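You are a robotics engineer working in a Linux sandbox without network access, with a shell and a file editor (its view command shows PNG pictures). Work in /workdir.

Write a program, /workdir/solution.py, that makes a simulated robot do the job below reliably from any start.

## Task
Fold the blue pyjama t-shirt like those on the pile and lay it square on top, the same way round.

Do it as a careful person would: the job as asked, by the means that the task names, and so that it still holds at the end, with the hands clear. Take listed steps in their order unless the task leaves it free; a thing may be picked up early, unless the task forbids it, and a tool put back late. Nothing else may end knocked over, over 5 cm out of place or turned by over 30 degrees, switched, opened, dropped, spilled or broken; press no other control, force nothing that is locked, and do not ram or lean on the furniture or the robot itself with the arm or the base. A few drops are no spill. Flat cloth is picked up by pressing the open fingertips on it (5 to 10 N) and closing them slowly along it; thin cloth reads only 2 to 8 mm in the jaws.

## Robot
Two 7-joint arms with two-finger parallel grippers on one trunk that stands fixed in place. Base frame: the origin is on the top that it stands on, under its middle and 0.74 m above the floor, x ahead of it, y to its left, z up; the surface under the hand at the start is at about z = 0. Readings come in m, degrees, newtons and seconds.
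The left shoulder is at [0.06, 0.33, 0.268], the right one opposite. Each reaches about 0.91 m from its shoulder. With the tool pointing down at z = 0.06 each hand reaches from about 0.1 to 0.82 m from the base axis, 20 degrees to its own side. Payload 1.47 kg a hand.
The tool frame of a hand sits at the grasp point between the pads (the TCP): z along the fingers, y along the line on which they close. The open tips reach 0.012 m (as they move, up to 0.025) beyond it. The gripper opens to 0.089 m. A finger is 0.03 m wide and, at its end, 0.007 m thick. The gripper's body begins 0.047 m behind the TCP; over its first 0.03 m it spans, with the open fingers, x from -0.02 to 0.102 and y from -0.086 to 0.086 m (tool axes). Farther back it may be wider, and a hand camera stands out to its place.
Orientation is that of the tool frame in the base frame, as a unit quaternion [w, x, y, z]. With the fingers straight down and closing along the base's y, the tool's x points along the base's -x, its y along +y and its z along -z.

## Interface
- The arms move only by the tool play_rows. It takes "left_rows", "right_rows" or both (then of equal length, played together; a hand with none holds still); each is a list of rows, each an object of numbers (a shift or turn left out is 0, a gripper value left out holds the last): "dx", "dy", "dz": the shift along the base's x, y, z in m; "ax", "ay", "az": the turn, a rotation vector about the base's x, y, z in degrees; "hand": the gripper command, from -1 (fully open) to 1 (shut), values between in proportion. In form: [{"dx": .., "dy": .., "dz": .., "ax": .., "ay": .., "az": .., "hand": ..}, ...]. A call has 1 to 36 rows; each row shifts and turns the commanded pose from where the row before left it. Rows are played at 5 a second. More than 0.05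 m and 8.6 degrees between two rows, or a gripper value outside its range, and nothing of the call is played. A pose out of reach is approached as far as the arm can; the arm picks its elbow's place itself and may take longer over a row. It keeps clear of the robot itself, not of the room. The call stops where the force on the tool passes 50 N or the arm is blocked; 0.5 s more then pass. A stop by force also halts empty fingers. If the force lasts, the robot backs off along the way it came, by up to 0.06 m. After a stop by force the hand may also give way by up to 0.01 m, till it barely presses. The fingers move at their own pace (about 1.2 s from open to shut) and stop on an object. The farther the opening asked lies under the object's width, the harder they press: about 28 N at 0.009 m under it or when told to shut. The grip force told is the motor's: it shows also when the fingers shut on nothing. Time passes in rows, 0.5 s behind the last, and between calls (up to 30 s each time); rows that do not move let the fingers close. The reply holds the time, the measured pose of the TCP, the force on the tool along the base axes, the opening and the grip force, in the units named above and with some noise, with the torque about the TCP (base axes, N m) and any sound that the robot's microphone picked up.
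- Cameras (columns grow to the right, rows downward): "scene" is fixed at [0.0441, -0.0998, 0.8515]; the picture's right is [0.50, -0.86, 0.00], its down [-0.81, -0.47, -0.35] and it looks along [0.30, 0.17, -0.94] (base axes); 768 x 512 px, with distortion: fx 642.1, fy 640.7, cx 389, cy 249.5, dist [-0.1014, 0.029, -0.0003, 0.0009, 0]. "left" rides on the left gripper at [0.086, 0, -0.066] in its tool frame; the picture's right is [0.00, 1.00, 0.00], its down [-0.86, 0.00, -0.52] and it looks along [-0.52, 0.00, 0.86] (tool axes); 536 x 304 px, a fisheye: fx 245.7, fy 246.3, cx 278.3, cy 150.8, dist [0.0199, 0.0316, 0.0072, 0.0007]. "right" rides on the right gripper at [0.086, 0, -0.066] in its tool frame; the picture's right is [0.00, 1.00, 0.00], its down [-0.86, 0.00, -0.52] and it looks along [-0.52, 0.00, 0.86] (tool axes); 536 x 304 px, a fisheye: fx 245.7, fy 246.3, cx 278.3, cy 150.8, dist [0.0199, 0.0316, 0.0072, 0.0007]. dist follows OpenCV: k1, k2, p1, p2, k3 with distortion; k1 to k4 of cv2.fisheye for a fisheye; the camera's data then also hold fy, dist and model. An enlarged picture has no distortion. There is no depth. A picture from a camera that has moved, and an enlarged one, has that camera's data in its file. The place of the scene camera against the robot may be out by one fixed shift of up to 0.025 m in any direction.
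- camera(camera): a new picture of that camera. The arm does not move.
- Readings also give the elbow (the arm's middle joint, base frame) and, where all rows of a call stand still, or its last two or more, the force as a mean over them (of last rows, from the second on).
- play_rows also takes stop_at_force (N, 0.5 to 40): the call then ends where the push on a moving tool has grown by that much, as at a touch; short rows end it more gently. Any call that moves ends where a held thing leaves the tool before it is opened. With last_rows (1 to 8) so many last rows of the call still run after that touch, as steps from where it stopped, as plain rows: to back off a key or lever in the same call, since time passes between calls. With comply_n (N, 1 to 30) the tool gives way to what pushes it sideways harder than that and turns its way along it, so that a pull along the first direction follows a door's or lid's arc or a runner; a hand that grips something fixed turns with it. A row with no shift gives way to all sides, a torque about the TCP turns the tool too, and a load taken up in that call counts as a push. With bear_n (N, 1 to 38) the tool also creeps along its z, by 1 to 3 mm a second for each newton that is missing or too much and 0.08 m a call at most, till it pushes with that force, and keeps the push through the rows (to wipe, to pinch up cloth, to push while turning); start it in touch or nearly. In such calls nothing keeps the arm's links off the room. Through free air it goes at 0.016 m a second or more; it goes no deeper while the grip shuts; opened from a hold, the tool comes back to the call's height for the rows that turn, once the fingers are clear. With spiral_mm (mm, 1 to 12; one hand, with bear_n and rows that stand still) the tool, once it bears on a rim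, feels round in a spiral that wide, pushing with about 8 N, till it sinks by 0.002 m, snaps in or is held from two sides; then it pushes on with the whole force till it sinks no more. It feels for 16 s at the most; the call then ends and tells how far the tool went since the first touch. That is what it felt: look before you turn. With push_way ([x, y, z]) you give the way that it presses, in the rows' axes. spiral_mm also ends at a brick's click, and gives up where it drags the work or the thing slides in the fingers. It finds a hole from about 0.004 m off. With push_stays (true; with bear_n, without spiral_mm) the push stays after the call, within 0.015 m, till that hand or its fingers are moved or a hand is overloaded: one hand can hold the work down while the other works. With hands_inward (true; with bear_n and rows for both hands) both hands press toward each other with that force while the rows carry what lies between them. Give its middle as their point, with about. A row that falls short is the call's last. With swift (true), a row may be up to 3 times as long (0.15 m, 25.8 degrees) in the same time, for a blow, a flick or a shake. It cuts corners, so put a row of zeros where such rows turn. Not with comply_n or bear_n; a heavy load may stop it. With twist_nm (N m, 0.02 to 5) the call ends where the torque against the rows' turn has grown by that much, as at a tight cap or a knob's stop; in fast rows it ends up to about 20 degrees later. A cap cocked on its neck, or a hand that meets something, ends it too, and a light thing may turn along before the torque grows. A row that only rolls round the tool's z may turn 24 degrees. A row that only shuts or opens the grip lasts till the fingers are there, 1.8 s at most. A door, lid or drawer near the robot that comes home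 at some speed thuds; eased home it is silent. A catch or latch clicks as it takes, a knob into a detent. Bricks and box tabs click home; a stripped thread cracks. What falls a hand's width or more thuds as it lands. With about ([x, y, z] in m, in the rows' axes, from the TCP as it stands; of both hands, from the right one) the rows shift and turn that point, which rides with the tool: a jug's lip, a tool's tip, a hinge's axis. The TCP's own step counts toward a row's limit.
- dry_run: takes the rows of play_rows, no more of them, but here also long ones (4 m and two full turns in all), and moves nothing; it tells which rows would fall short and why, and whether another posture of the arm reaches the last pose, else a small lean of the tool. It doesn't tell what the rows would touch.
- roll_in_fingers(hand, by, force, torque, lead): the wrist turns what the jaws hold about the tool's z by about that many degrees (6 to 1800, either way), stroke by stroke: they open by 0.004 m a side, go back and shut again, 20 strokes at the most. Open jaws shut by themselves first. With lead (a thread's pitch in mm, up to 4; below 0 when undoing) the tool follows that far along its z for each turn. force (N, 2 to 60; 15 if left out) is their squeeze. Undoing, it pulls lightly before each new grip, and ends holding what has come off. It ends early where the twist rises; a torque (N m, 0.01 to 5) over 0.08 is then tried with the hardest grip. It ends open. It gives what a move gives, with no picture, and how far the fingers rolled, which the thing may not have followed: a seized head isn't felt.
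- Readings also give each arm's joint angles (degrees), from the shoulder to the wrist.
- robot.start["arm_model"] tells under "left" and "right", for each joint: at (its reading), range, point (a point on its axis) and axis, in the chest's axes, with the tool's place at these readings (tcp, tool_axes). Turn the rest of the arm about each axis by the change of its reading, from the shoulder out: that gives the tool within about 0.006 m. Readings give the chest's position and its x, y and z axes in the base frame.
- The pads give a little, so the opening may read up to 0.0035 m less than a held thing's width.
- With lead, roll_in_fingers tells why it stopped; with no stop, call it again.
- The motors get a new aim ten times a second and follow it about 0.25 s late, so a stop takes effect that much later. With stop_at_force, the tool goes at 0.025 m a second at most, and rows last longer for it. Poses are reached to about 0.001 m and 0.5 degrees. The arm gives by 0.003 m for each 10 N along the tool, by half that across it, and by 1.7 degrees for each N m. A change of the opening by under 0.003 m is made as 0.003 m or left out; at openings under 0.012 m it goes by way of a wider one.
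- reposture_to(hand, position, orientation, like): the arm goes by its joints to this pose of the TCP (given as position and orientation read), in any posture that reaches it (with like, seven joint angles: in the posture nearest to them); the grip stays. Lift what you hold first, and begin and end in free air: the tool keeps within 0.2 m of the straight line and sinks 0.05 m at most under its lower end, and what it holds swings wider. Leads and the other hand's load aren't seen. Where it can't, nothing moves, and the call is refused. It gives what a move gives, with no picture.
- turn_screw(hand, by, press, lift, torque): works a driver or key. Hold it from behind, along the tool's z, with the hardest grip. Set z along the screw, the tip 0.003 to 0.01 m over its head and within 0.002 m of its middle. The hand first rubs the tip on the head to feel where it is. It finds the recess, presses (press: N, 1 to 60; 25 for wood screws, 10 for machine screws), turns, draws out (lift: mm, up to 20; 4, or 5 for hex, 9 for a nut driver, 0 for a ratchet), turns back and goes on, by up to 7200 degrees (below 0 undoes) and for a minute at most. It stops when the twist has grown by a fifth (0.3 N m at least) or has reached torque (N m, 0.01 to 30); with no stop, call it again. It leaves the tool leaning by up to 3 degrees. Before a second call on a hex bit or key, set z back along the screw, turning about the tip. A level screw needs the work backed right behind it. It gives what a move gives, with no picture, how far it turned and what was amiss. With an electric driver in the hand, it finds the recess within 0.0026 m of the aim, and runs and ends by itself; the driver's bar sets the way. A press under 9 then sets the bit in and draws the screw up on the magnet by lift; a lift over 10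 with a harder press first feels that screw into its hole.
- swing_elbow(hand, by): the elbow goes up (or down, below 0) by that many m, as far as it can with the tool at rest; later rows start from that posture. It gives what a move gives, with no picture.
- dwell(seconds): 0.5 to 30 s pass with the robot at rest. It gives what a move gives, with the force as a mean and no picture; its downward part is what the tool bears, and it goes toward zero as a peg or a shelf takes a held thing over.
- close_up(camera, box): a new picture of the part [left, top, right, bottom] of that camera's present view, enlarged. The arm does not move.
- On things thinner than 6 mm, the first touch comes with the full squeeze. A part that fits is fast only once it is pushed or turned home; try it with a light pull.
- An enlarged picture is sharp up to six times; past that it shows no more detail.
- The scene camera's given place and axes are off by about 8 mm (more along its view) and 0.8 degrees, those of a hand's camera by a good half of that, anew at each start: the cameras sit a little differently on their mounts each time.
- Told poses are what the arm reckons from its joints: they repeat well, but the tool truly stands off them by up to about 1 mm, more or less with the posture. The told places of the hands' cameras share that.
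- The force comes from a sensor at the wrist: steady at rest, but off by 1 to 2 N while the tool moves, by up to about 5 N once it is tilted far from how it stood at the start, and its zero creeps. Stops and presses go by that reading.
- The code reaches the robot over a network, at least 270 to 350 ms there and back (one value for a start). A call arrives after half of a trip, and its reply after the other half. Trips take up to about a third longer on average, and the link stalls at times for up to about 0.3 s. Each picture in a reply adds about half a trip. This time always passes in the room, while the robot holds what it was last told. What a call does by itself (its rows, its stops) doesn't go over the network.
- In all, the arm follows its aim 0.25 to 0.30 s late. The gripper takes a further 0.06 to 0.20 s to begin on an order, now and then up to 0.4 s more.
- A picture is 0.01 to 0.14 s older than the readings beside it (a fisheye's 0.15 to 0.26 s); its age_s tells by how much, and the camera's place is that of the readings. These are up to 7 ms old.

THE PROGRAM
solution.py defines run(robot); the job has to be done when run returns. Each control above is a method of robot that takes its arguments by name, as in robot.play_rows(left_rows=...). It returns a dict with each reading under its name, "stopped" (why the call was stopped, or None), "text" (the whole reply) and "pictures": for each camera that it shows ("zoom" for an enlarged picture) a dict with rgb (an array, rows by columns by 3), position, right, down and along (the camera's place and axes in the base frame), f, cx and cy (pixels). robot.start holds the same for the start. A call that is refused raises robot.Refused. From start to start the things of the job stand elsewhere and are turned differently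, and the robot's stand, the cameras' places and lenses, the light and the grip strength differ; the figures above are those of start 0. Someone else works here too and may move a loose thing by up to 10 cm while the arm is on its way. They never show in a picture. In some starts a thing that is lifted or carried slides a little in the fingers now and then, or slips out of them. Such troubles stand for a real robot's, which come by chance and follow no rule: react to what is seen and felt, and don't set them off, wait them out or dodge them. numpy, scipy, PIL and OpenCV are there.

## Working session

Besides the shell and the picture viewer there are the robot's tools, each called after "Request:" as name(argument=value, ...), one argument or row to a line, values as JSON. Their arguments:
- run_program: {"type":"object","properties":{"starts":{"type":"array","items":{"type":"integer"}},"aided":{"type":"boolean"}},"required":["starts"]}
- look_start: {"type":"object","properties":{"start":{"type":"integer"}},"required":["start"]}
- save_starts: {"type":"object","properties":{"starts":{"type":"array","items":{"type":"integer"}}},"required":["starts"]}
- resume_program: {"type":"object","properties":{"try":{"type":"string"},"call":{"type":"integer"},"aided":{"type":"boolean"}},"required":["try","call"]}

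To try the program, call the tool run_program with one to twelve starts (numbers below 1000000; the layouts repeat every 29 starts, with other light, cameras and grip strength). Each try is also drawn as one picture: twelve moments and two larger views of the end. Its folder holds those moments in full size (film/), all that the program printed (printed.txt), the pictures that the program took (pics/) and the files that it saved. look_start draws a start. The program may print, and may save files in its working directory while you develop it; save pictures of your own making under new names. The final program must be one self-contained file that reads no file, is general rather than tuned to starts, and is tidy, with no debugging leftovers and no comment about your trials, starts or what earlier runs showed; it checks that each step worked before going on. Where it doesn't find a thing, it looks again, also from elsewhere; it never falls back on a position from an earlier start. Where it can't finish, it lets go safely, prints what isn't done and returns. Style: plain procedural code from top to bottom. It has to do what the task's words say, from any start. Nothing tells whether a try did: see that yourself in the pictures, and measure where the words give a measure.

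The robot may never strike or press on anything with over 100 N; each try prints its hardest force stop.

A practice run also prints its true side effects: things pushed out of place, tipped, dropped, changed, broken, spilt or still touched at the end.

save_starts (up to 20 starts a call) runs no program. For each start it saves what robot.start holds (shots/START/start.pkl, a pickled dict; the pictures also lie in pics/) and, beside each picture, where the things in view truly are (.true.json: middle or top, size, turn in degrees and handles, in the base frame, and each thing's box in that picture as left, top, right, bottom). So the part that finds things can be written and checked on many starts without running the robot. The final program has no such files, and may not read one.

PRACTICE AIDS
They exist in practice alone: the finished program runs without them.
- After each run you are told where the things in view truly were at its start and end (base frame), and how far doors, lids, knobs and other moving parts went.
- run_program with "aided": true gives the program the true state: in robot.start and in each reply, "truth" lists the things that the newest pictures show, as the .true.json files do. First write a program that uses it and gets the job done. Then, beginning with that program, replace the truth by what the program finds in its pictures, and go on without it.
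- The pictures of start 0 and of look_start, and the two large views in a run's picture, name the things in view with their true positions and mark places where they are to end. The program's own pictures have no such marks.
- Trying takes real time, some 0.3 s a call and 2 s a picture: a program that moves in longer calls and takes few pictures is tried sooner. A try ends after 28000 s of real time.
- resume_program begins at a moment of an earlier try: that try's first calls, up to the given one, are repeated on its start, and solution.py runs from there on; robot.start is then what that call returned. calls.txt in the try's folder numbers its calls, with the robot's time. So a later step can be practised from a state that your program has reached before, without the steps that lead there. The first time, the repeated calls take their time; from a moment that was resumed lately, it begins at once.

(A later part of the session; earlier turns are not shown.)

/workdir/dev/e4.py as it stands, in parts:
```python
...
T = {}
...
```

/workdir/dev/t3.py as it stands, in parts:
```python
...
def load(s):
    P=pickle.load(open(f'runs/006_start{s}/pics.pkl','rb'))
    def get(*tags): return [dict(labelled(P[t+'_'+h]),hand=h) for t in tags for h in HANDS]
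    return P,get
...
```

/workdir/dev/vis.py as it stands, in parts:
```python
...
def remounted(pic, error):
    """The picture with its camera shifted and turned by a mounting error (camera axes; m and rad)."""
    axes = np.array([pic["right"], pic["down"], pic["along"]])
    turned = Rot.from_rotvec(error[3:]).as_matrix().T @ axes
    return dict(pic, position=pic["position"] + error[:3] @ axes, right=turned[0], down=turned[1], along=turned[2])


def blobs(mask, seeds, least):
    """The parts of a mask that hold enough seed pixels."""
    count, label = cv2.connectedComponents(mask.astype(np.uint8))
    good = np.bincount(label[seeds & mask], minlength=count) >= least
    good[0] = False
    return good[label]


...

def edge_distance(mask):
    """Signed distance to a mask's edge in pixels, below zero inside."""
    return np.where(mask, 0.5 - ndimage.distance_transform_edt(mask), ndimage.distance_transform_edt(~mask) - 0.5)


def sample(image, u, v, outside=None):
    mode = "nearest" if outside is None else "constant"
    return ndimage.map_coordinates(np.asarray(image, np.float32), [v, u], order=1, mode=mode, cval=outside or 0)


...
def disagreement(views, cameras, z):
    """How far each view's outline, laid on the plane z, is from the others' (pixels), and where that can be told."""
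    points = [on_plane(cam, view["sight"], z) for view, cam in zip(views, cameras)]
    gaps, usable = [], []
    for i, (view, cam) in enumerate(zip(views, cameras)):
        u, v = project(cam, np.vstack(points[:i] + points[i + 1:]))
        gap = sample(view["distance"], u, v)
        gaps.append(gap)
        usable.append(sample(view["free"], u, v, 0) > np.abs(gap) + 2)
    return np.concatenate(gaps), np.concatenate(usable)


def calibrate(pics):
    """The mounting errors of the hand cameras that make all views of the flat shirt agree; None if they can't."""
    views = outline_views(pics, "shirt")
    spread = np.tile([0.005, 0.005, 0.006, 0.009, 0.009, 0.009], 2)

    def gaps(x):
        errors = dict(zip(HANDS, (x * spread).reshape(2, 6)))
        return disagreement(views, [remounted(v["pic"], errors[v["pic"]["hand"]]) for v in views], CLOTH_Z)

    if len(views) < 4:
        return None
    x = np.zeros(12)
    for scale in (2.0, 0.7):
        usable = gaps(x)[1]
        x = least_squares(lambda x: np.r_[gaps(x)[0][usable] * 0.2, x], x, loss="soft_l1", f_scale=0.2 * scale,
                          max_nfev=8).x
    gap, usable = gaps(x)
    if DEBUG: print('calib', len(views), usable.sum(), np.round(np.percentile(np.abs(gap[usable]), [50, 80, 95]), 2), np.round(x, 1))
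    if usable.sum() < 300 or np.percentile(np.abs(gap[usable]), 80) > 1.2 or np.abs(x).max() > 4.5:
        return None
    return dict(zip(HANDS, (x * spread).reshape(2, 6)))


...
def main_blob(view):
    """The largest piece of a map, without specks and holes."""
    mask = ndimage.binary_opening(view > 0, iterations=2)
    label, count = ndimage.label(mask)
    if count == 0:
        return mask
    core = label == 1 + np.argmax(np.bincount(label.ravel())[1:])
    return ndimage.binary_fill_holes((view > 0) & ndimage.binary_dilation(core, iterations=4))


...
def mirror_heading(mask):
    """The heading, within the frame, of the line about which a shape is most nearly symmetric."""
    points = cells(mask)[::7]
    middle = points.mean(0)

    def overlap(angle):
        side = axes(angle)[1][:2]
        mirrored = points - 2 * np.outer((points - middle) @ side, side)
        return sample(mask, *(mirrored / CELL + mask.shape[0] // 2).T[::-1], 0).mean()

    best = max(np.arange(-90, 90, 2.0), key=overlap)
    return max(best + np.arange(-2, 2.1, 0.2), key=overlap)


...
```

```bash
cd /workdir; python3 - <<'E'
import pickle,numpy as np
print(pickle.load(open('shots/0/start.pkl','rb'))['arm_model']['left']['range'])
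for s in (14,15,6):
  P=pickle.load(open(f'/workdir/runs/006_start{s}/pics.pkl','rb'))
  for k in P:
    if k.endswith('_r'):
        r=P[k]; print(s,k[:-2].ljust(8),*[f"{h[0]} {np.round(r[h+'_joint angles']).astype(int)} e{np.round(r[h+'_elbow'],2)}" for h in ('left','right')])
for s in range(0,40,3):
    st=pickle.load(open(f'shots/{s}/start.pkl','rb')); print(s,st['left_position'],st['right_position'],st['left_joint angles'],st['right_joint angles'])
E
```

```text
[[-175.0, 175.0], [-116.0, 118.0], [-175.0, 175.0], [-3.0, 181.0], [-175.0, 175.0], [-95.0, 178.0], [-175.0, 175.0]]
14 side     l [  6 -33  -9 138  32  78 -99] e[-0.06  0.35  0.54] r [ 40 -52 -49 134   0  83 -86] e[-0.07 -0.49  0.48]
14 pile     l [-11 -32 -23 134  19  77 -95] e[-0.06  0.33  0.54] r [ 28 -21  -3 130   0  56  -6] e[ 0.01 -0.36  0.56]
14 far      l [-18  -8  39 115   5  71  23] e[0.07 0.3  0.56] r [ 22 -15  -2 124  -1  71  16] e[ 0.04 -0.34  0.56]
14 hover1   l [-10  18  45 116 -16  53  47] e[0.19 0.32 0.53] r [ 44 -17  39 146  14  48  68] e[ 0.   -0.34  0.56]
14 fold1    l [-16 -10  42 120   8  68  27] e[0.05 0.29 0.56] r [ 16 -14   3 126   1  68  14] e[ 0.04 -0.33  0.56]
14 hover-1  l [-29 -28 106 120  32  57  64] e[-0.05  0.21  0.52] r [ 19   9   6 121  -1  50  22] e[ 0.15 -0.29  0.55]
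14 fold2    l [-19 -34  49 134  27  72 109] e[-0.06  0.25  0.53] r [ 24 -36 -17 150  23  62 -95] e[-0.05 -0.4   0.54]
14 lifted   l [-107  -30  115   81   36  119  106] e[0.15 0.18 0.51] r [ 39 -20 -14 128  26  62 -79] e[ 0.03 -0.37  0.56]
14 over     l [-147   20  144  126  -33  118   64] e[0.02 0.39 0.56] r [ 65  24  22  82 -24  48  30] e[ 0.11 -0.17  0.51]
14 down     l [-165   21  156  131  -35  112   58] e[0.01 0.37 0.56] r [ 69  29  20  77 -27  50  34] e[ 0.11 -0.15  0.5 ]
14 end      l [-147   56  151  144  -39   86   78] e[-0.11  0.47  0.47] r [  13   -4   22  128   60   46 -100] e[ 0.09 -0.3   0.56]
14 end2     l [-125   82  133  150  -49   88    4] e[-0.07  0.58  0.35] r [ 13  -4  22 128  60  46 -99] e[ 0.08 -0.3   0.56]
15 side     l [ 34 -40 -30 140  18  70 -86] e[-0.05  0.44  0.52] r [ 41 -52 -50 134  -1  83 -86] e[-0.07 -0.5   0.48]
15 pile     l [ 15 -43 -41 135   4  74 -80] e[-0.09  0.41  0.51] r [ 28 -21  -4 131   0  55  -5] e[ 0.01 -0.36  0.56]
15 far      l [  8  -6  15 115   1  71  27] e[0.08 0.31 0.57] r [ 22 -15  -3 124  -1  71  16] e[ 0.04 -0.34  0.57]
15 hover1   l [ 14  13  19 116  -5  51  40] e[0.17 0.29 0.54] r [ 44 -16  38 146  13  48  68] e[ 0.01 -0.34  0.56]
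15 fold1    l [ 13  -8  15 120   2  68  31] e[0.07 0.31 0.56] r [ 18 -14   1 127   0  68  15] e[ 0.04 -0.34  0.57]
15 hover-1  l [ 34  14  51 121 -14  51  97] e[0.12 0.24 0.54] r [ 21   9   4 121  -1  50  22] e[ 0.15 -0.29  0.55]
15 fold2    l [ -2 -26  36 135  16  68 119] e[-0.03  0.3   0.55] r [ 25 -36 -18 150  22  62 -94] e[-0.05 -0.4   0.54]
15 lifted   l [-13  24  52  83   5 108 135] e[0.22 0.32 0.52] r [ 40 -19 -15 128  26  62 -78] e[ 0.03 -0.37  0.56]
15 over     l [-41 -27  13 134  -6 122  74] e[0.   0.26 0.55] r [ 62   8  12 102  19  46 -44] e[ 0.09 -0.24  0.55]
15 down     l [-23   2  -1 134  -3  69  85] e[0.12 0.36 0.56] r [ 54  47   9  75  25  40 -66] e[ 0.2  -0.12  0.43]
15 end      l [-18 -46   8 144 -10  84  95] e[-0.1   0.27  0.51] r [ 28  -3   7 127  58  46 -98] e[ 0.09 -0.31  0.56]
15 end2     l [  1 -53  -8 155 -17  67  42] e[-0.14  0.34  0.49] r [ 28  -3   7 127  58  46 -98] e[ 0.09 -0.31  0.56]
6 side     l [ 24 -37 -22 139  24  73 -91] e[-0.06  0.4   0.53] r [ 40 -52 -50 134  -1  83 -86] e[-0.07 -0.5   0.48]
6 pile     l [  6 -37 -36 134  11  75 -87] e[-0.08  0.38  0.53] r [ 28 -21  -4 130   0  56  -6] e[ 0.01 -0.36  0.56]
6 far      l [ -1  -6  23 115   3  71  25] e[0.08 0.31 0.56] r [ 22 -15  -3 124  -1  71  16] e[ 0.04 -0.34  0.56]
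6 hover1   l [  7  14  27 116  -8  52  42] e[0.17 0.29 0.54] r [ 44 -16  39 146  14  48  68] e[ 0.01 -0.34  0.56]
6 fold1    l [  6  -8  22 120   3  68  30] e[0.06 0.31 0.57] r [ 17 -14   2 126   0  68  15] e[ 0.04 -0.33  0.56]
6 hover-1  l [ 26  19  60 120 -20  53 102] e[0.15 0.24 0.54] r [ 20   9   5 121  -1  50  22] e[ 0.15 -0.29  0.55]
6 fold2    l [ -8 -29  41 135  20  69 116] e[-0.04  0.28  0.54] r [  26  -35  -27  152   34   64 -107] e[-0.04 -0.41  0.54]
6 lifted   l [-20  30  64  83  -1 107 140] e[0.23 0.34 0.51] r [ 42 -22 -22 134  41  59 -93] e[ 0.03 -0.39  0.56]
6 over     l [-72  -1  47 109  -8 121  80] e[0.11 0.35 0.56] r [ 64  23  -1  87  46  43 -69] e[ 0.13 -0.18  0.52]
6 down     l [-62  33  45 102 -23  81  99] e[0.18 0.48 0.49] r [ 55  65   1  52  50  30 -95] e[ 0.22 -0.09  0.34]
6 end      l [-68 -29  44 126   5  73  77] e[0.05 0.22 0.54] r [ 36  -3  -1 127  58  46 -98] e[ 0.09 -0.31  0.56]
6 end2     l [-39 -23  21 139  11  48  -9] e[0.02 0.27 0.56] r [ 36  -3  -1 127  58  46 -98] e[ 0.09 -0.31  0.56]
0 [0.3809, 0.0921, 0.3141] [0.3798, -0.2639, 0.2955] [43.2, -15.6, -5.8, 118.8, -1.6, 76.7, -142.0] [72.0, -45.7, -42.9, 131.7, -29.2, 85.7, -138.7]
3 [0.384, 0.0764, 0.288] [0.4006, -0.2317, 0.2891] [39.6, -12.9, -1.5, 120.7, -0.3, 72.3, -141.7] [76.8, -38.9, -46.2, 128.8, -27.3, 81.4, -137.8]
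6 [0.3867, 0.0623, 0.3416] [0.3872, -0.2533, 0.3054] [48.3, -11.0, -8.1, 110.0, -1.5, 81.1, -139.3] [73.8, -43.2, -43.2, 128.9, -28.1, 85.9, -138.5]
9 [0.4421, 0.136, 0.2509] [0.4075, -0.2741, 0.2795] [40.0, -8.8, -12.4, 122.5, -2.1, 66.2, -151.4] [83.8, -50.9, -52.9, 129.1, -38.2, 88.1, -134.4]
12 [0.3746, 0.1128, 0.2959] [0.399, -0.2346, 0.3019] [59.3, -20.3, -21.2, 124.6, -7.4, 74.5, -138.7] [76.2, -39.1, -45.0, 127.2, -26.7, 83.5, -138.3]
15 [0.3757, 0.1098, 0.3092] [0.374, -0.2728, 0.3425] [60.2, -19.9, -21.5, 122.1, -7.4, 76.7, -138.4] [73.0, -46.6, -40.0, 124.8, -28.0, 93.6, -138.8]
18 [0.5044, 0.0945, 0.2671] [0.4073, -0.3191, 0.287] [5.0, 5.5, 24.0, 104.4, -2.4, 70.6, -150.4] [63.8, -41.6, -46.4, 130.0, -29.0, 82.5, -150.2]
21 [0.3847, 0.0732, 0.3186] [0.3827, -0.2603, 0.3236] [39.9, -12.7, -1.4, 115.5, -0.3, 77.2, -141.4] [72.9, -44.0, -41.5, 126.7, -27.3, 89.2, -139.2]
24 [0.4438, 0.1321, 0.2724] [0.52, -0.3379, 0.2449] [42.7, -9.0, -14.4, 119.1, -2.5, 69.7, -150.8] [-85.5, 38.2, 101.5, 114.4, -38.4, 77.8, -151.4]
27 [0.4556, 0.0831, 0.2426] [0.4114, -0.2113, 0.2727] [28.2, -1.2, 3.7, 115.8, 0.3, 65.3, -148.1] [78.8, -34.0, -48.6, 128.7, -25.5, 76.7, -138.2]
30 [0.4566, 0.0774, 0.2677] [0.4504, -0.2657, 0.2564] [28.7, -1.3, 3.8, 111.8, 0.1, 69.5, -147.6] [87.9, -41.8, -62.0, 125.5, -36.7, 79.8, -139.0]
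33 [0.4436, 0.1323, 0.2874] [0.4316, -0.266, 0.2439] [47.9, -9.6, -19.1, 116.8, -3.3, 72.3, -150.0] [73.3, -33.9, -53.3, 131.5, -28.2, 72.4, -146.1]
36 [0.3842, 0.0747, 0.312] [0.3395, -0.1953, 0.3424] [39.8, -13.0, -1.5, 116.8, -0.3, 76.2, -141.6] [60.0, -36.8, -23.8, 127.4, -14.0, 87.1, -138.7]
39 [0.4442, 0.1284, 0.2897] [0.4215, -0.3112, 0.2959] [51.9, -9.4, -22.5, 116.1, -3.8, 72.6, -149.2] [-92.6, -70.8, 53.1, 122.4, 52.3, 107.6, 132.4]
```

```bash
cd /workdir; python3 - <<'E'
import pickle,numpy as np
for s in range(0,40):
    st=pickle.load(open(f'shots/{s}/start.pkl','rb'))
    l,r=np.array(st['left_joint angles']),np.array(st['right_joint angles'])
    odd=abs(l[0]-40)>40 or abs(r[0]-72)>30 or l[6]>0 or r[6]>0
    if odd: print(s,np.round(st['left_position'],2),np.round(st['right_position'],2),np.round(l).astype(int),np.round(r).astype(int),np.round(st['left_elbow'],2),np.round(st['right_elbow'],2), st['right_orientation'])
print(list(st))
E
```

```text
24 [0.44 0.13 0.27] [ 0.52 -0.34  0.24] [  43   -9  -14  119   -2   70 -151] [ -86   38  102  114  -38   78 -151] [0.07 0.34 0.56] [ 0.12 -0.5   0.5 ] [0.0, 0.0, 1.0, 0.0]
25 [0.45 0.1  0.27] [ 0.44 -0.32  0.28] [  28   -4    2  114    0   70 -149] [-90 -62  58 122  50  98 136] [0.09 0.31 0.56] [ 0.11 -0.08  0.43] [-0.002, -0.002, 1.0, 0.0]
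39 [0.44 0.13 0.29] [ 0.42 -0.31  0.3 ] [  52   -9  -22  116   -4   73 -149] [-93 -71  53 122  52 108 132] [0.08 0.34 0.56] [ 0.11 -0.07  0.39] [0.0, 0.0, 1.0, 0.0]
['stopped', 'text', 'clock', 'left_position', 'left_orientation', 'left_force', 'left_wrist_torque', 'left_gripper_width', 'left_finger_force', 'left_joint angles', 'left_elbow', 'right_position', 'right_orientation', 'right_force', 'right_wrist_torque', 'right_gripper_width', 'right_finger_force', 'right_joint angles', 'right_elbow', 'chest position', 'chest axes', 'pictures', 'arm_model']
```

Request:
save_starts(
  starts=[68,97,53,82,126,155],
)

```text
shots/68: start.pkl, pics/000_scene.true.json, pics/000_right.true.json, pics/000_left.true.json
shots/97: start.pkl, pics/000_scene.true.json, pics/000_right.true.json, pics/000_left.true.json
shots/53: start.pkl, pics/000_scene.true.json, pics/000_right.true.json, pics/000_left.true.json
shots/82: start.pkl, pics/000_scene.true.json, pics/000_right.true.json, pics/000_left.true.json
shots/126: start.pkl, pics/000_scene.true.json, pics/000_right.true.json, pics/000_left.true.json
shots/155: start.pkl, pics/000_scene.true.json, pics/000_right.true.json, pics/000_left.true.json
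```

```bash
cd /workdir; python3 - <<'E'
import pickle,numpy as np
for s in (10,39,68,97,126,155,24,53,82):
    st=pickle.load(open(f'shots/{s}/start.pkl','rb'))
    l,r=np.array(st['left_joint angles']),np.array(st['right_joint angles'])
    print(s,np.round(st['left_position'],2),np.round(st['right_position'],2),np.round(l).astype(int),np.round(r).astype(int),np.round(st['left_elbow'],2),np.round(st['right_elbow'],2))
E
cat shots/68/pics/000_scene.true.json | head -c 1500; echo; cat shots/39/pics/000_scene.true.json | head -c 1500
```

```text
10 [0.44 0.14 0.28] [ 0.37 -0.28  0.33] [  40  -11  -13  120   -3   71 -152] [  71  -49  -40  128  -29   93 -139] [0.06 0.34 0.56] [ 0.03 -0.52  0.49]
39 [0.44 0.13 0.29] [ 0.42 -0.31  0.3 ] [  52   -9  -22  116   -4   73 -149] [-93 -71  53 122  52 108 132] [0.08 0.34 0.56] [ 0.11 -0.07  0.39]
68 [0.44 0.14 0.25] [ 0.38 -0.26  0.34] [  40   -9  -13  124   -2   65 -152] [  74  -44  -41  124  -27   92 -139] [0.07 0.34 0.57] [ 0.04 -0.51  0.51]
97 [0.39 0.05 0.29] [ 0.37 -0.28  0.31] [  40   -9    0  117    0   73 -140] [  71  -51  -41  132  -30   91 -138] [0.06 0.33 0.57] [ 0.03 -0.53  0.49]
126 [0.38 0.09 0.32] [ 0.4  -0.23  0.32] [  43  -16   -6  118   -2   78 -142] [  76  -38  -44  124  -26   85 -139] [0.04 0.35 0.56] [ 0.06 -0.48  0.52]
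155 [0.37 0.11 0.3 ] [ 0.39 -0.25  0.3 ] [  60  -20  -22  123   -8   76 -138] [  74  -44  -44  130  -28   86 -138] [0.05 0.39 0.56] [ 0.05 -0.51  0.51]
24 [0.44 0.13 0.27] [ 0.52 -0.34  0.24] [  43   -9  -14  119   -2   70 -151] [ -86   38  102  114  -38   78 -151] [0.07 0.34 0.56] [ 0.12 -0.5   0.5 ]
53 [0.44 0.13 0.28] [ 0.37 -0.27  0.34] [  51   -9  -22  117   -4   71 -149] [  73  -47  -40  125  -28   94 -139] [0.08 0.34 0.57] [ 0.04 -0.52  0.5 ]
82 [0.39 0.06 0.3 ] [ 0.38 -0.26  0.34] [  40  -11   -1  117    0   74 -141] [  74  -45  -40  125  -27   92 -139] [0.06 0.33 0.57] [ 0.04 -0.51  0.5 ]
{"time_s": 0.0, "things": [{"name": "blue pyjama t-shirt", "centre": [0.284, -0.05, 0.002], "corners": [[0.526, -0.2, 0.002], [0.503, 0.132, 0.002], [0.152, 0.193, 0.003], [0.187, -0.31, 0.003]], "top_z": 0.008, "own_corners": [[0.526, -0.2, 0.002], [0.503, 0.132, 0.002], [0.152, 0.193, 0.003], [0.187, -0.31, 0.003]], "lies_open": 1.0, "neck": [0.081, -0.065, 0.002], "box": [145, 217, 550, 523]}, {"name": "folded yellow t-shirt", "centre": [0.342, 0.418, 0.052], "size": [0.189, 0.229, 0.021], "yaw": 66.0, "tilt": 0, "foot_top_z": [0.042, 0.062], "box": [636, 472, 720, 520]}, {"name": "folded green t-shirt", "centre": [0.343, 0.424, 0.031], "size": [0.189, 0.229, 0.021], "yaw": 67.0, "tilt": 0, "foot_top_z": [0.018, 0.043], "box": [637, 479, 660, 506]}, {"name": "folded grey t-shirt", "centre": [0.336, 0.419, 0.01], "size": [0.189, 0.229, 0.021], "yaw": 65.0, "tilt": 0, "foot_top_z": [-0.002, 0.022], "box": [631, 471, 689, 506]}]}
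{"time_s": 0.0, "things": [{"name": "blue pyjama t-shirt", "centre": [0.284, -0.05, 0.002], "corners": [[0.527, -0.2, 0.002], [0.503, 0.132, 0.002], [0.152, 0.193, 0.003], [0.187, -0.31, 0.003]], "top_z": 0.008, "own_corners": [[0.527, -0.2, 0.002], [0.503, 0.132, 0.002], [0.152, 0.193, 0.003], [0.187, -0.31, 0.003]], "lies_open": 1.0, "neck": [0.081, -0.065, 0.002], "box": [120, 231, 495, 523]}, {"name": "folded yellow t-shirt", "centre": [0.342, 0.418, 0.052], "size": [0.189, 0.229, 0.021], "yaw": 66.0, "tilt": 0, "foot_top_z": [0.042, 0.062]}, {"name": "folded green t-shirt", "centre": [0.343, 0.424, 0.031], "size": [0.189, 0.229, 0.021], "yaw": 67.0, "tilt": 0, "foot_top_z": [0.018, 0.043]}, {"name": "folded grey t-shirt", "centre": [0.336, 0.419, 0.01], "size": [0.189, 0.229, 0.021], "yaw": 65.0, "tilt": 0, "foot_top_z": [-0.002, 0.022]}]}
```

```bash
cd /workdir
grep -rn -i "dry" dev/e1.py | head -3; grep -i -A3 "dry\|fall short" runs/003_start0/printed.txt | cut -c1-400 | head -20
cat > dev/t10.py <<'E'
import pickle,cv2,numpy as np
rows=[]
for s in (14,6):
    P=pickle.load(open(f'runs/006_start{s}/pics.pkl','rb'))
    rows.append(np.hstack([P[k]['rgb'] for k in ('hover1_left','hover1_right','lifted_left')]))
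    rows.append(np.hstack([P[k]['rgb'] for k in ('lifted_right','over_left','over_right')]))
cv2.imwrite('dev/o.png',cv2.resize(np.vstack(rows),None,fx=.8,fy=.8,interpolation=cv2.INTER_AREA)[...,::-1])
E
python3 dev/t10.py
```

```text
12:                r = path({h: [((0.3, p[1], 0.15), None, None), ((p[0], p[1], 0.15), None, None), ((p[0], p[1], 0.015), None, None)]}, step=0.05, dry=True)
right (0.49, 0.06) right hand would fall short: row 8, 9, 10, 11, 12, 13, 14 (row 8: the arm would meet the other arm; short by 0.007 m and 0.0 degrees; another posture of the arm reaches the last pose)
right (0.5, -0.13) every row is in reach
right (0.14, 0.03) every row is in reach
above t=11.3 stopped None | l p [0.481, 0.0602, 0.0404] F [-0.3, 0.1, 0.2] w 0.0499 | r p [0.3, -0.3999, 0.2501] F [0.0, 0.1, 0.0] w 0.0887
```

View /workdir/dev/o.png

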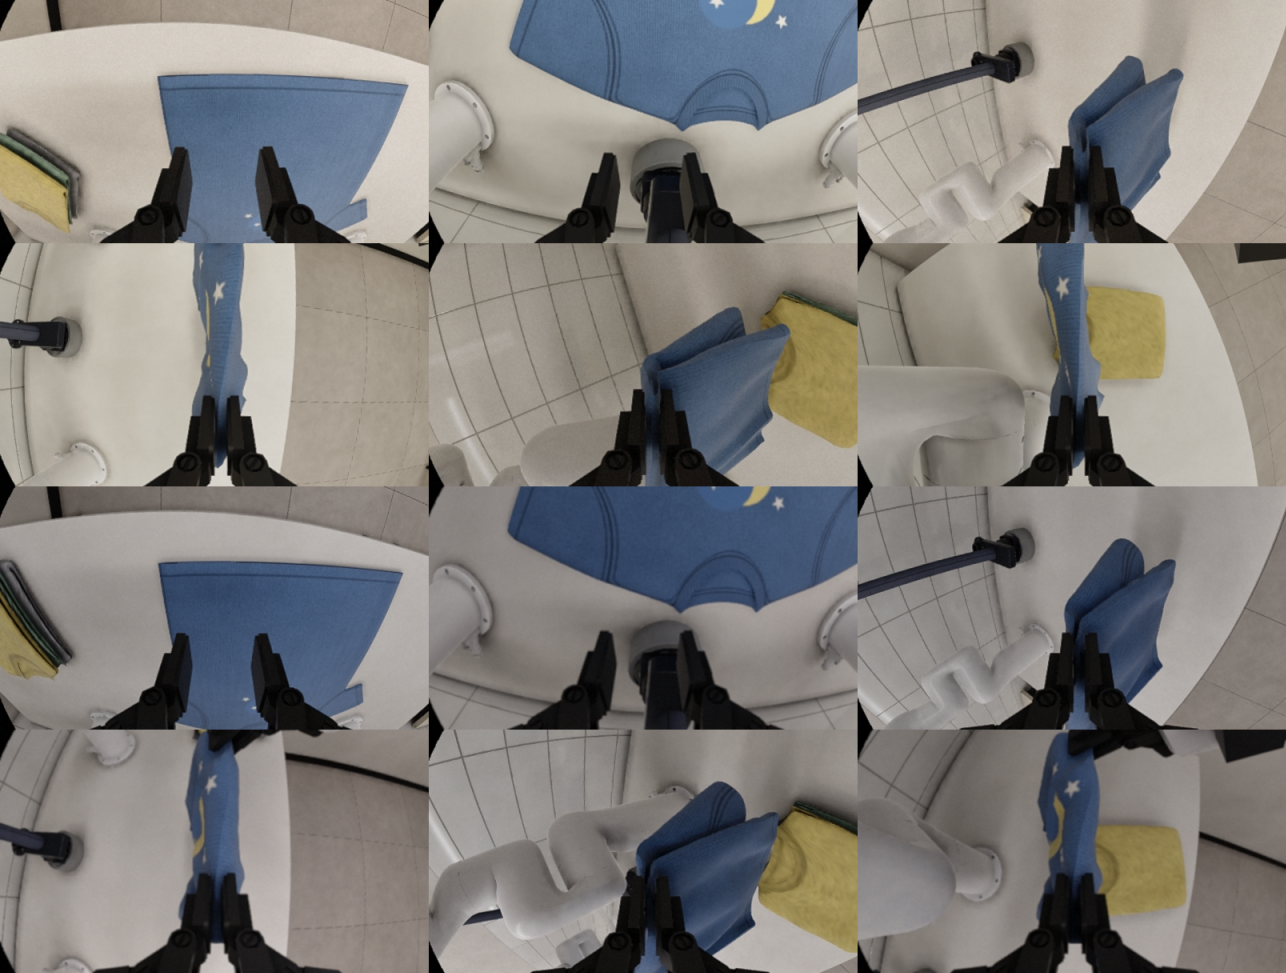

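```bash
cd /workdir; cat > dev/p0_head.py <<'E'
"""Folds the blue t-shirt like those on the pile and lays it square on top of them.

The hand cameras measure the shirt and the pile. Each side is folded under by pinching its fold line with
both hands and draping it. The strip that is left is pinched across its middle, so that it hangs folded in
half, and is laid on the pile from the collar end on. Lengths are in metres and angles in degrees. A frame
is (x, y, heading); its heading runs from the collar to the other end.
"""
import math

import cv2
import numpy as np
from scipy import ndimage
from scipy.optimize import least_squares
from scipy.spatial.transform import Rotation as Rot

HANDS = ("left", "right")
HAND_ON = {1: "left", -1: "right"}
UP = np.array([0.0, 0.0, 1.0])
SHOULDER = (0.06, 0.33)             # x and y of the left one
CAMERA = (0.086, 0.0, -0.066)       # a hand's camera in its tool frame
OPEN = 0.089                        # full opening of the jaws
TIP = 0.026                         # from the TCP to the tips of the shut fingers
CELL = 0.002                        # of the maps seen from above
CLOTH_Z = 0.002                     # top of the flat shirt
LAYER = 0.021                       # thickness of a folded shirt
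SIDE_PINCH, CROSS_PINCH = 0.04, 0.055   # cloth gathered for a side fold and for the fold across
PRESS = dict(bear_n=7, push_way=[0, 0, -1])
TRIES = 4


# ---------------------------------------------------------------- geometry

def axes(heading):
    """Unit vectors along a heading and to its left."""
    c, s = math.cos(math.radians(heading)), math.sin(math.radians(heading))
    return np.array([c, s, 0.0]), np.array([-s, c, 0.0])


def wrapped(angle):
    return (angle + 180) % 360 - 180


def place(frame, along, left=0.0, z=0.0):
    """Base-frame points from coordinates in a frame."""
    ahead, aside = axes(frame[2])
    along, left, z = (np.asarray(c, float)[..., None] for c in (along, left, z))
    return np.array([frame[0], frame[1], 0.0]) + along * ahead + left * aside + z * UP


def moved(frame, along, left, turn=0.0):
    x, y, _ = place(frame, along, left)
    return x, y, wrapped(frame[2] + turn)


def about(axis, angle):
    return Rot.from_rotvec(math.radians(angle) * np.asarray(axis, float))


def tool(heading, tilt=0.0):
    """Fingers down with the camera's side toward a heading, then tilted so that they point toward it."""
    return about(UP, heading) * about((0, 1, 0), -tilt) * about((1, 0, 0), 180)


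E
cat > dev/p1_vis.py <<'E'
# ---------------------------------------------------------------- pictures

def project(pic, points):
    """Pixel columns and rows of base-frame points in a hand camera's picture."""
    way = np.asarray(points, float) - pic["position"]
    x, y, z = way @ pic["right"], way @ pic["down"], way @ pic["along"]
    radius = np.maximum(np.hypot(x, y), 1e-9)
    angle = np.arctan2(radius, z)
    scale = angle * np.polyval([*pic["dist"][::-1], 1], angle**2) / radius
    return pic["f"] * x * scale + pic["cx"], pic["fy"] * y * scale + pic["cy"]


def rays(pic, pixels):
    """Lines of sight of pixels, as their (right, down, along) parts."""
    lens = np.array([[pic["f"], 0, pic["cx"]], [0, pic["fy"], pic["cy"]], [0, 0, 1.0]])
    xy = cv2.fisheye.undistortPoints(np.asarray(pixels, float).reshape(-1, 1, 2), lens, pic["dist"])
    return np.c_[xy.reshape(-1, 2), np.ones(len(xy))]


def on_plane(pic, sight, z):
    way = sight @ np.array([pic["right"], pic["down"], pic["along"]])
    return pic["position"] + way * ((z - pic["position"][2]) / np.minimum(way[:, 2], -1e-3))[:, None]


def remounted(pic, error):
    """The picture with its camera shifted and turned by a mounting error (camera axes; m and rad)."""
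    told = np.array([pic["right"], pic["down"], pic["along"]])
    true = Rot.from_rotvec(error[3:]).as_matrix().T @ told
    return dict(pic, position=pic["position"] + error[:3] @ told, right=true[0], down=true[1], along=true[2])


def blobs(mask, seeds, least):
    """The parts of a mask that hold enough seed pixels."""
    count, label = cv2.connectedComponents(mask.astype(np.uint8))
    good = np.bincount(label[seeds & mask], minlength=count) >= least
    good[0] = False
    return good[label]


def grown(mask, pixels):
    return cv2.dilate(mask.astype(np.uint8), np.ones((2 * pixels + 1,) * 2, np.uint8)) > 0


def labelled(pic, hand):
    """The picture with its pixels sorted: blue shirt, yellow top of the pile, and dark things that may hide them."""
    rgb = cv2.GaussianBlur(pic["rgb"].astype(np.float32), (0, 0), 0.8)
    high, low = rgb.max(2), rgb.min(2)
    pale = (low > 0.72 * high) & (low > 0.7 * np.percentile(low, 98))
    white = np.median(rgb[pale], 0) if pale.sum() > 200 else np.full(3, np.percentile(high, 98))
    r, g, b = np.moveaxis(rgb / white, 2, 0)
    bright = np.maximum(np.maximum(r, g), b)
    blueness = (b - r) / (b + r + 0.08)
    warmth = (np.minimum(r, g) - b) / (np.minimum(r, g) + b + 0.08)
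    blue = blobs(((blueness > 0.12) & (bright > 0.42)) | ((blueness > 0.19) & (bright > 0.2)), blueness > 0.19, 150)
    blue = ndimage.binary_fill_holes(blue)
    yellow = ndimage.binary_fill_holes(blobs((warmth > 0.1) & (bright > 0.35), warmth > 0.14, 150))
    hidden = grown(ndimage.binary_opening(bright < 0.3, np.ones((3, 3))), 4)
    hidden[:2] = hidden[-2:] = hidden[:, :2] = hidden[:, -2:] = True
    rest = ~blue & ~hidden
    scraps = rest & ~blobs(rest, rest, 5000)  # bits of the print, cut off by a finger or the picture's edge
    camera = {key: np.asarray(pic[key], float) for key in ("position", "right", "down", "along", "dist")}
    return dict(pic, **camera, hand=hand, bright=bright, shirt=blue, pile=yellow & ~blue & ~scraps,
                hides={"shirt": hidden | scraps, "pile": hidden | scraps | grown(blue, 4)})


def edge_distance(mask):
    """Signed distance to a mask's edge, below zero inside."""
    return np.where(mask, 0.5 - ndimage.distance_transform_edt(mask), ndimage.distance_transform_edt(~mask) - 0.5)


def sample(image, u, v, outside=None):
    mode = "nearest" if outside is None else "constant"
    return ndimage.map_coordinates(np.asarray(image, np.float32), [v, u], order=1, mode=mode, cval=outside or 0)


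def outline_views(pics, what):
    """For each picture that shows enough of a thing's outline: lines of sight to it, and distance maps."""
    views = []
    for pic in pics:
        hidden = pic["hides"][what]
        v, u = np.nonzero(pic[what] & ~ndimage.binary_erosion(pic[what]) & ~hidden)
        if len(u) < 80:
            continue
        distance = ndimage.gaussian_filter(edge_distance(pic[what]), 0.8).astype(np.float32)
        slope_v, slope_u = np.gradient(distance)
        u, v = u[::max(1, len(u) // 120)], v[::max(1, len(u) // 120)]
        pixels = np.c_[u - distance[v, u] * slope_u[v, u], v - distance[v, u] * slope_v[v, u]]
        views.append(dict(pic=pic, sight=rays(pic, pixels), distance=distance,
                          free=ndimage.distance_transform_edt(~hidden).astype(np.float32)))
    return views


def disagreement(views, cameras, z):
    """How far each view's outline, laid on the plane z, is from the others' (pixels), and where that can be told."""
    points = [on_plane(camera, view["sight"], z) for view, camera in zip(views, cameras)]
    gaps, usable = [], []
    for i, (view, camera) in enumerate(zip(views, cameras)):
        u, v = project(camera, np.vstack(points[:i] + points[i + 1:]))
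        gaps.append(sample(view["distance"], u, v))
        usable.append(sample(view["free"], u, v, 0) > np.abs(gaps[-1]) + 2)
    return np.concatenate(gaps), np.concatenate(usable)


def calibrate(pics):
    """The mounting errors of the hand cameras that make all views of the flat shirt agree; None if they can't."""
    views = outline_views(pics, "shirt")
    if len(views) < 4:
        return None
    spread = np.tile([0.005, 0.005, 0.006, 0.009, 0.009, 0.009], 2)

    def errors(x):
        return dict(zip(HANDS, (x * spread).reshape(2, 6)))

    def gaps(x):
        return disagreement(views, [remounted(v["pic"], errors(x)[v["pic"]["hand"]]) for v in views], CLOTH_Z)

    x = np.zeros(12)
    for scale in (0.4, 0.14):
        usable = gaps(x)[1]
        x = least_squares(lambda x: np.r_[gaps(x)[0][usable] * 0.2, x], x, loss="soft_l1", f_scale=scale, max_nfev=8).x
    gap, usable = gaps(x)
    if usable.sum() < 300 or np.percentile(np.abs(gap[usable]), 80) > 1.2 or np.abs(x).max() > 4.5:
        return None
    return errors(x)


# ---------------------------------------------------------------- maps seen from above

def ticks(reach):
    count = int(round(reach / CELL))
    return np.arange(-count, count + 1) * CELL


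def reach_of(mask):
    return mask.shape[0] // 2 * CELL


def grid(reach):
    """Coordinates (along, left) of a map's cells: its rows run along the frame, its columns to the left."""
    return np.meshgrid(ticks(reach), ticks(reach), indexing="ij")


def blended(pics, what, frame, z, reach, value):
    """A value of the pictures laid on the plane z round a frame, near and steep views counting most."""
    points = place(frame, *grid(reach), z)
    total, weights = np.zeros(points.shape[:2]), np.full(points.shape[:2], 1e-6)
    for pic in pics:
        u, v = (c.astype(np.float32) for c in project(pic, points))
        seen = cv2.remap((~pic["hides"][what] | pic[what]).astype(np.float32), u, v, cv2.INTER_NEAREST)
        weight = seen * (pic["position"][2] - z) ** 2 / np.sum((points - pic["position"]) ** 2, -1) ** 3
        total += weight * cv2.remap(value(pic).astype(np.float32), u, v, cv2.INTER_LINEAR)
        weights += weight
    return (total / weights).astype(np.float32)


def top_view(pics, what, frame, z, reach):
    """Map round a frame: 1 on the thing, -1 beside it, 0 where unseen."""
    return blended(pics, what, frame, z, reach, lambda pic: 2.0 * pic[what] - 1)


def main_blob(view):
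    """The largest piece of a map, without specks and holes."""
    label, count = ndimage.label(ndimage.binary_opening(view > 0, iterations=2))
    if count == 0:
        return label > 0
    core = label == 1 + np.argmax(np.bincount(label.ravel())[1:])
    return ndimage.binary_fill_holes((view > 0) & ndimage.binary_dilation(core, iterations=4))


def area(mask):
    return mask.sum() * CELL**2


def cells(mask):
    """Coordinates (along, left) of a mask's cells."""
    return (np.argwhere(mask) - mask.shape[0] // 2) * CELL


def borders(mask):
    """Per row of a mask: its place, and the mask's upper and lower limit along that row."""
    rows = np.nonzero(mask.any(1))[0]
    at = ticks(reach_of(mask))
    return at[rows], at[-1 - mask[rows, ::-1].argmax(1)] + CELL / 2, at[mask[rows].argmax(1)] - CELL / 2


def fully_seen(view, mask):
    rim = grown(mask, 3) & ~mask
    return mask.any() and np.mean(view[rim] == 0) < 0.08 and not (mask[[0, -1]].any() or mask[:, [0, -1]].any())


def mirror_heading(mask):
    """The heading, within the frame, of the line about which a shape is most nearly symmetric."""
    points = cells(mask)[::7]
    middle, image = points.mean(0), mask.astype(np.float32)

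    def overlap(angle):
        side = axes(angle)[1][:2]
        mirrored = points - 2 * np.outer((points - middle) @ side, side)
        return sample(image, *(mirrored / CELL + mask.shape[0] // 2).T[::-1], 0).mean()

    best = max(np.arange(-90, 90, 2.0), key=overlap)
    return max(best + np.arange(-2, 2.1, 0.2), key=overlap)


def misfit(pics, thing):
    """How far a thing, as far as it is seen, sticks out of its expected outline or falls short of it."""
    mask = thing["mask"]
    view = top_view(pics, thing["what"], thing["frame"], thing["z"], reach_of(mask))
    distance = edge_distance(mask) * CELL
    on, off = (ndimage.binary_opening(sign * view > 0.5, iterations=2) for sign in (1, -1))
    return max(distance[on].max(initial=0), -distance[off].min(initial=0))


def locate(pics, thing):
    """The frame, near the last one, in which a thing's expected outline fits the pictures best."""
    view = top_view(pics, thing["what"], thing["frame"], thing["z"], reach_of(thing["mask"]) + 0.13)
    view = cv2.GaussianBlur(view, (0, 0), 1.0)
    shape, points = thing["mask"].astype(np.float32), cells(thing["mask"])[::3]
    middle = shape.shape[0] // 2

    def score(guess):
        at = place(guess, *points.T)[:, :2] / CELL + view.shape[0] // 2
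        return sample(view, at[:, 1], at[:, 0], 0).mean() - 0.01 * math.hypot(*guess[:2]) - 1e-4 * abs(guess[2])

    guesses = [np.zeros(3)]
    for turn in range(-32, 33, 4):
        turned = cv2.warpAffine(shape, cv2.getRotationMatrix2D((middle, middle), turn, 1), shape.shape)
        scores = cv2.matchTemplate(view, turned, cv2.TM_CCORR)
        best = np.array(np.unravel_index(scores.argmax(), scores.shape))
        guesses.append(np.r_[(best - scores.shape[0] // 2) * CELL, turn])
    guess = max(guesses, key=score)
    for size in (2, 1, 0.5, 0.25):
        steps = size * np.array([(a * CELL, b * CELL, c) for a in (0, -1, 1) for b in (0, -1, 1) for c in (0, -1, 1)])
        for _ in range(2):
            guess = max(guess + steps, key=score)
    return moved(thing["frame"], *guess)


def find(pics, what, z):
    """Roughly where a thing lies in front of the robot, as a frame; None if too little of it is seen."""
    ahead = (0.3, 0.0, 0.0)
    mask = main_blob(top_view(pics, what, ahead, z, 0.7))
    return moved(ahead, *cells(mask).mean(0)) if area(mask) > 0.006 else None


def measure_shirt(pics):
    """The flat shirt: its frame, outline and the places of its hem and collar; None unless all of it is seen."""
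    frame = find(pics, "shirt", CLOTH_Z)
    if frame is None:
        return None
    view = top_view(pics, "shirt", frame, CLOTH_Z, 0.4)
    mask = main_blob(view)
    if area(mask) < 0.04 or not fully_seen(view, mask):
        return None
    frame = moved(frame, *cells(mask).mean(0), mirror_heading(mask))
    along, left, right = borders(main_blob(top_view(pics, "shirt", frame, CLOTH_Z, 0.34)))
    if along[np.argmax(left - right)] > 0:  # the sleeves are at the collar's end
        frame = moved(frame, 0, 0, 180)
    mask = main_blob(top_view(pics, "shirt", frame, CLOTH_Z, 0.34))
    across, hem, top = borders(mask.T)
    return dict(what="shirt", frame=frame, z=CLOTH_Z, mask=mask, hem=np.median(hem[np.abs(across) < 0.1]),
                collar=top.min(), top_edge=(across, top))


def collar_score(pics, frame, z):
    """How much the near end of a folded shirt looks like a collar: a notch in the outline and dark seams."""
    mask = main_blob(top_view(pics, "pile", frame, z, 0.18))
    across, _, near = borders(mask.T)
    half = across.max()
    notch = np.median(near[np.abs(across) < 0.25 * half]) - near[np.abs(across) < 0.85 * half].min()
    shade = blended(pics, "pile", frame, z, 0.18, lambda pic: pic["bright"] - cv2.GaussianBlur(pic["bright"], (0, 0), 4))
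    along, left = grid(0.18)
    zone = ndimage.binary_erosion(mask, iterations=6) & (along < near.min() + 0.08) & (np.abs(left) < 0.5 * half)
    return notch + (-0.25 * np.percentile(shade[zone], 3) if zone.any() else 0)


def measure_pile(pics):
    """The pile's top shirt: its frame, outline, sizes and height; None unless all of it is seen."""
    views = outline_views(pics, "pile")
    if len(views) < 2:
        return None

    def spread(z):
        gap, usable = disagreement(views, [view["pic"] for view in views], z)
        return np.minimum(np.abs(gap[usable]), 6).mean() if usable.sum() > 60 else 9

    z = min(np.arange(0.01, 0.16, 0.002), key=spread)
    frame = find(pics, "pile", z)
    if frame is None or spread(z) > 2.5:
        return None
    view = top_view(pics, "pile", frame, z, 0.22)
    mask = main_blob(view)
    if area(mask) < 0.015 or not fully_seen(view, mask):
        return None
    turn = cv2.minAreaRect(cells(mask).astype(np.float32))[2]
    frame = max((moved(frame, *cells(mask).mean(0), turn + quarter) for quarter in range(0, 360, 90)),
                key=lambda option: collar_score(pics, option, z))
    for _ in range(2):
        box = measure_box(main_blob(top_view(pics, "pile", frame, z, 0.18)))
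        frame = moved(frame, (box["far"] + box["near"]) / 2, box["middle"], box["turn"])
    return dict(what="pile", frame=frame, z=z, mask=main_blob(top_view(pics, "pile", frame, z, 0.18)),
                length=box["far"] - box["near"], width=box["width"], top=z + LAYER / 2)


def measure_box(mask):
    """The ends, width, middle line and turn of a folded shirt's outline, and how far it juts out of that box."""
    along, left, right = borders(mask)
    across, far, near = borders(mask.T)
    sides = (along > along[0] + 0.03) & (along < along[-1] - 0.015)
    slope, middle = np.polyfit(along[sides], (left + right)[sides] / 2, 1)
    width, end = np.median((left - right)[sides]), np.median(far)
    aside = np.maximum(left - slope * along - middle, slope * along + middle - right) - width / 2
    return dict(near=near.min(), far=end, width=width, middle=middle, turn=math.degrees(math.atan(slope)),
                juts=max(aside.max(), (far + slope * (across - middle)).max() - end))


E
cat > dev/ld.py <<'E'
import pickle,time,json,glob,sys
exec(open('dev/p0_head.py').read()); exec(open('dev/p1_vis.py').read())
def load(s):
    P=pickle.load(open(f'runs/006_start{s}/pics.pkl','rb'))
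    def get(*tags): return [labelled(P[t+'_'+h],h) for t in tags for h in HANDS]
    return P,get
E
cat > dev/t11.py <<'E'
exec(open('dev/ld.py').read())
for s in (6,15,14,8,22,2):
    P,get=load(s); t=time.process_time()
    pics=get('start','side','pile','far'); E=calibrate(pics); cal=lambda ps:[remounted(p,E[p['hand']]) for p in ps]; ps=cal(pics); t1=time.process_time()
    sh=measure_shirt(ps); hem=place(sh['frame'],sh['hem']); y=P['far_truth']['foldedyellow']; pl=measure_pile(ps); t2=time.process_time()
    print(s,'hem err',np.round(hem[:2]-(0.5147,-0.034),4),'ang %.1f len %.3f'%(sh['frame'][2],sh['hem']-sh['collar']),'pile err %s ang %.1f L %.3f W %.3f z %.3f'%(np.round(np.array(pl['frame'][:2])-y['centre'][:2],4),pl['frame'][2]-y['yaw']+90,pl['length'],pl['width'],pl['z']),
      'collar',np.round([collar_score(ps,moved(pl['frame'],0,0,q),pl['z']) for q in (0,90,180,270)],3))
    ov=cal(get('over')); t3=time.process_time(); f=locate(ov,dict(pl,frame=moved(pl['frame'],0.06,-0.07,14))); t4=time.process_time()
    hv=cal(get('hover1')); f2=locate(cal(get('far')),dict(sh,frame=moved(sh['frame'],0.06,-0.07,-9))); t5=time.process_time()
    print('   relocate pile',np.round(np.array(f)-pl['frame'],4),'misfit %.3f'%misfit(ov,pl),'shirt',np.round(np.array(f2)-sh['frame'],4),'misfit %.3f %.3f'%(misfit(hv,sh),misfit(hv,dict(sh,frame=moved(sh['frame'],0,0.02)))),'time %.1f %.1f %.1f %.1f'%(t1-t,t2-t1,t4-t3,t5-t4))
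E
python3 dev/t11.py
```

```text
6 hem err [-0.0013  0.0003] ang 4.0 len 0.444 pile err [-0.0008 -0.001 ] ang 0.8 L 0.218 W 0.178 z 0.052 collar [0.031 0.013 0.008 0.011]
   relocate pile [-0.0013  0.0028  0.5   ] misfit 0.061 shirt [0.0007 0.0002 0.    ] misfit 0.003 0.021 time 1.1 1.6 0.1 0.5
15 hem err [ 0.0008 -0.0006] ang 3.8 len 0.446 pile err [0.0011 0.0028] ang -0.4 L 0.220 W 0.178 z 0.048 collar [0.029 0.009 0.006 0.012]
   relocate pile [ 0.0014 -0.0008  0.75  ] misfit 0.061 shirt [0.0003 0.0012 0.    ] misfit 0.003 0.021 time 1.2 1.8 0.1 0.5
14 hem err [ 0.0015 -0.0008] ang 3.8 len 0.448 pile err [0.     0.0014] ang 1.6 L 0.224 W 0.182 z 0.046 collar [0.03  0.006 0.004 0.01 ]
   relocate pile [ 0.0016 -0.0008  0.75  ] misfit 0.009 shirt [0.0003 0.0012 0.25  ] misfit 0.003 0.021 time 1.1 1.6 0.1 0.5
8 hem err [0.0008 0.0015] ang 4.0 len 0.448 pile err [-0.0007  0.0031] ang 1.6 L 0.220 W 0.178 z 0.056 collar [0.03  0.012 0.006 0.011]
   relocate pile [-0.0005 -0.0019 -0.25  ] misfit 0.003 shirt [0.0007 0.0002 0.    ] misfit 0.003 0.022 time 1.0 1.9 0.1 0.6
22 hem err [0. 0.] ang 4.2 len 0.448 pile err [-0.0015 -0.0006] ang 1.0 L 0.222 W 0.180 z 0.050 collar [0.033 0.011 0.006 0.011]
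   relocate pile [0.0019 0.0002 0.    ] misfit 0.049 shirt [0.0002 0.0002 0.    ] misfit 0.003 0.021 time 1.1 1.7 0.1 0.5
2 hem err [-0.0018  0.0003] ang 3.8 len 0.444 pile err [0.0012 0.0011] ang 0.8 L 0.218 W 0.176 z 0.050 collar [0.025 0.01  0.006 0.01 ]
   relocate pile [-0.0037 -0.0009  0.25  ] misfit 0.007 shirt [ 0.0007 -0.0003  0.    ] misfit 0.003 0.019 time 1.1 1.6 0.1 0.5
```

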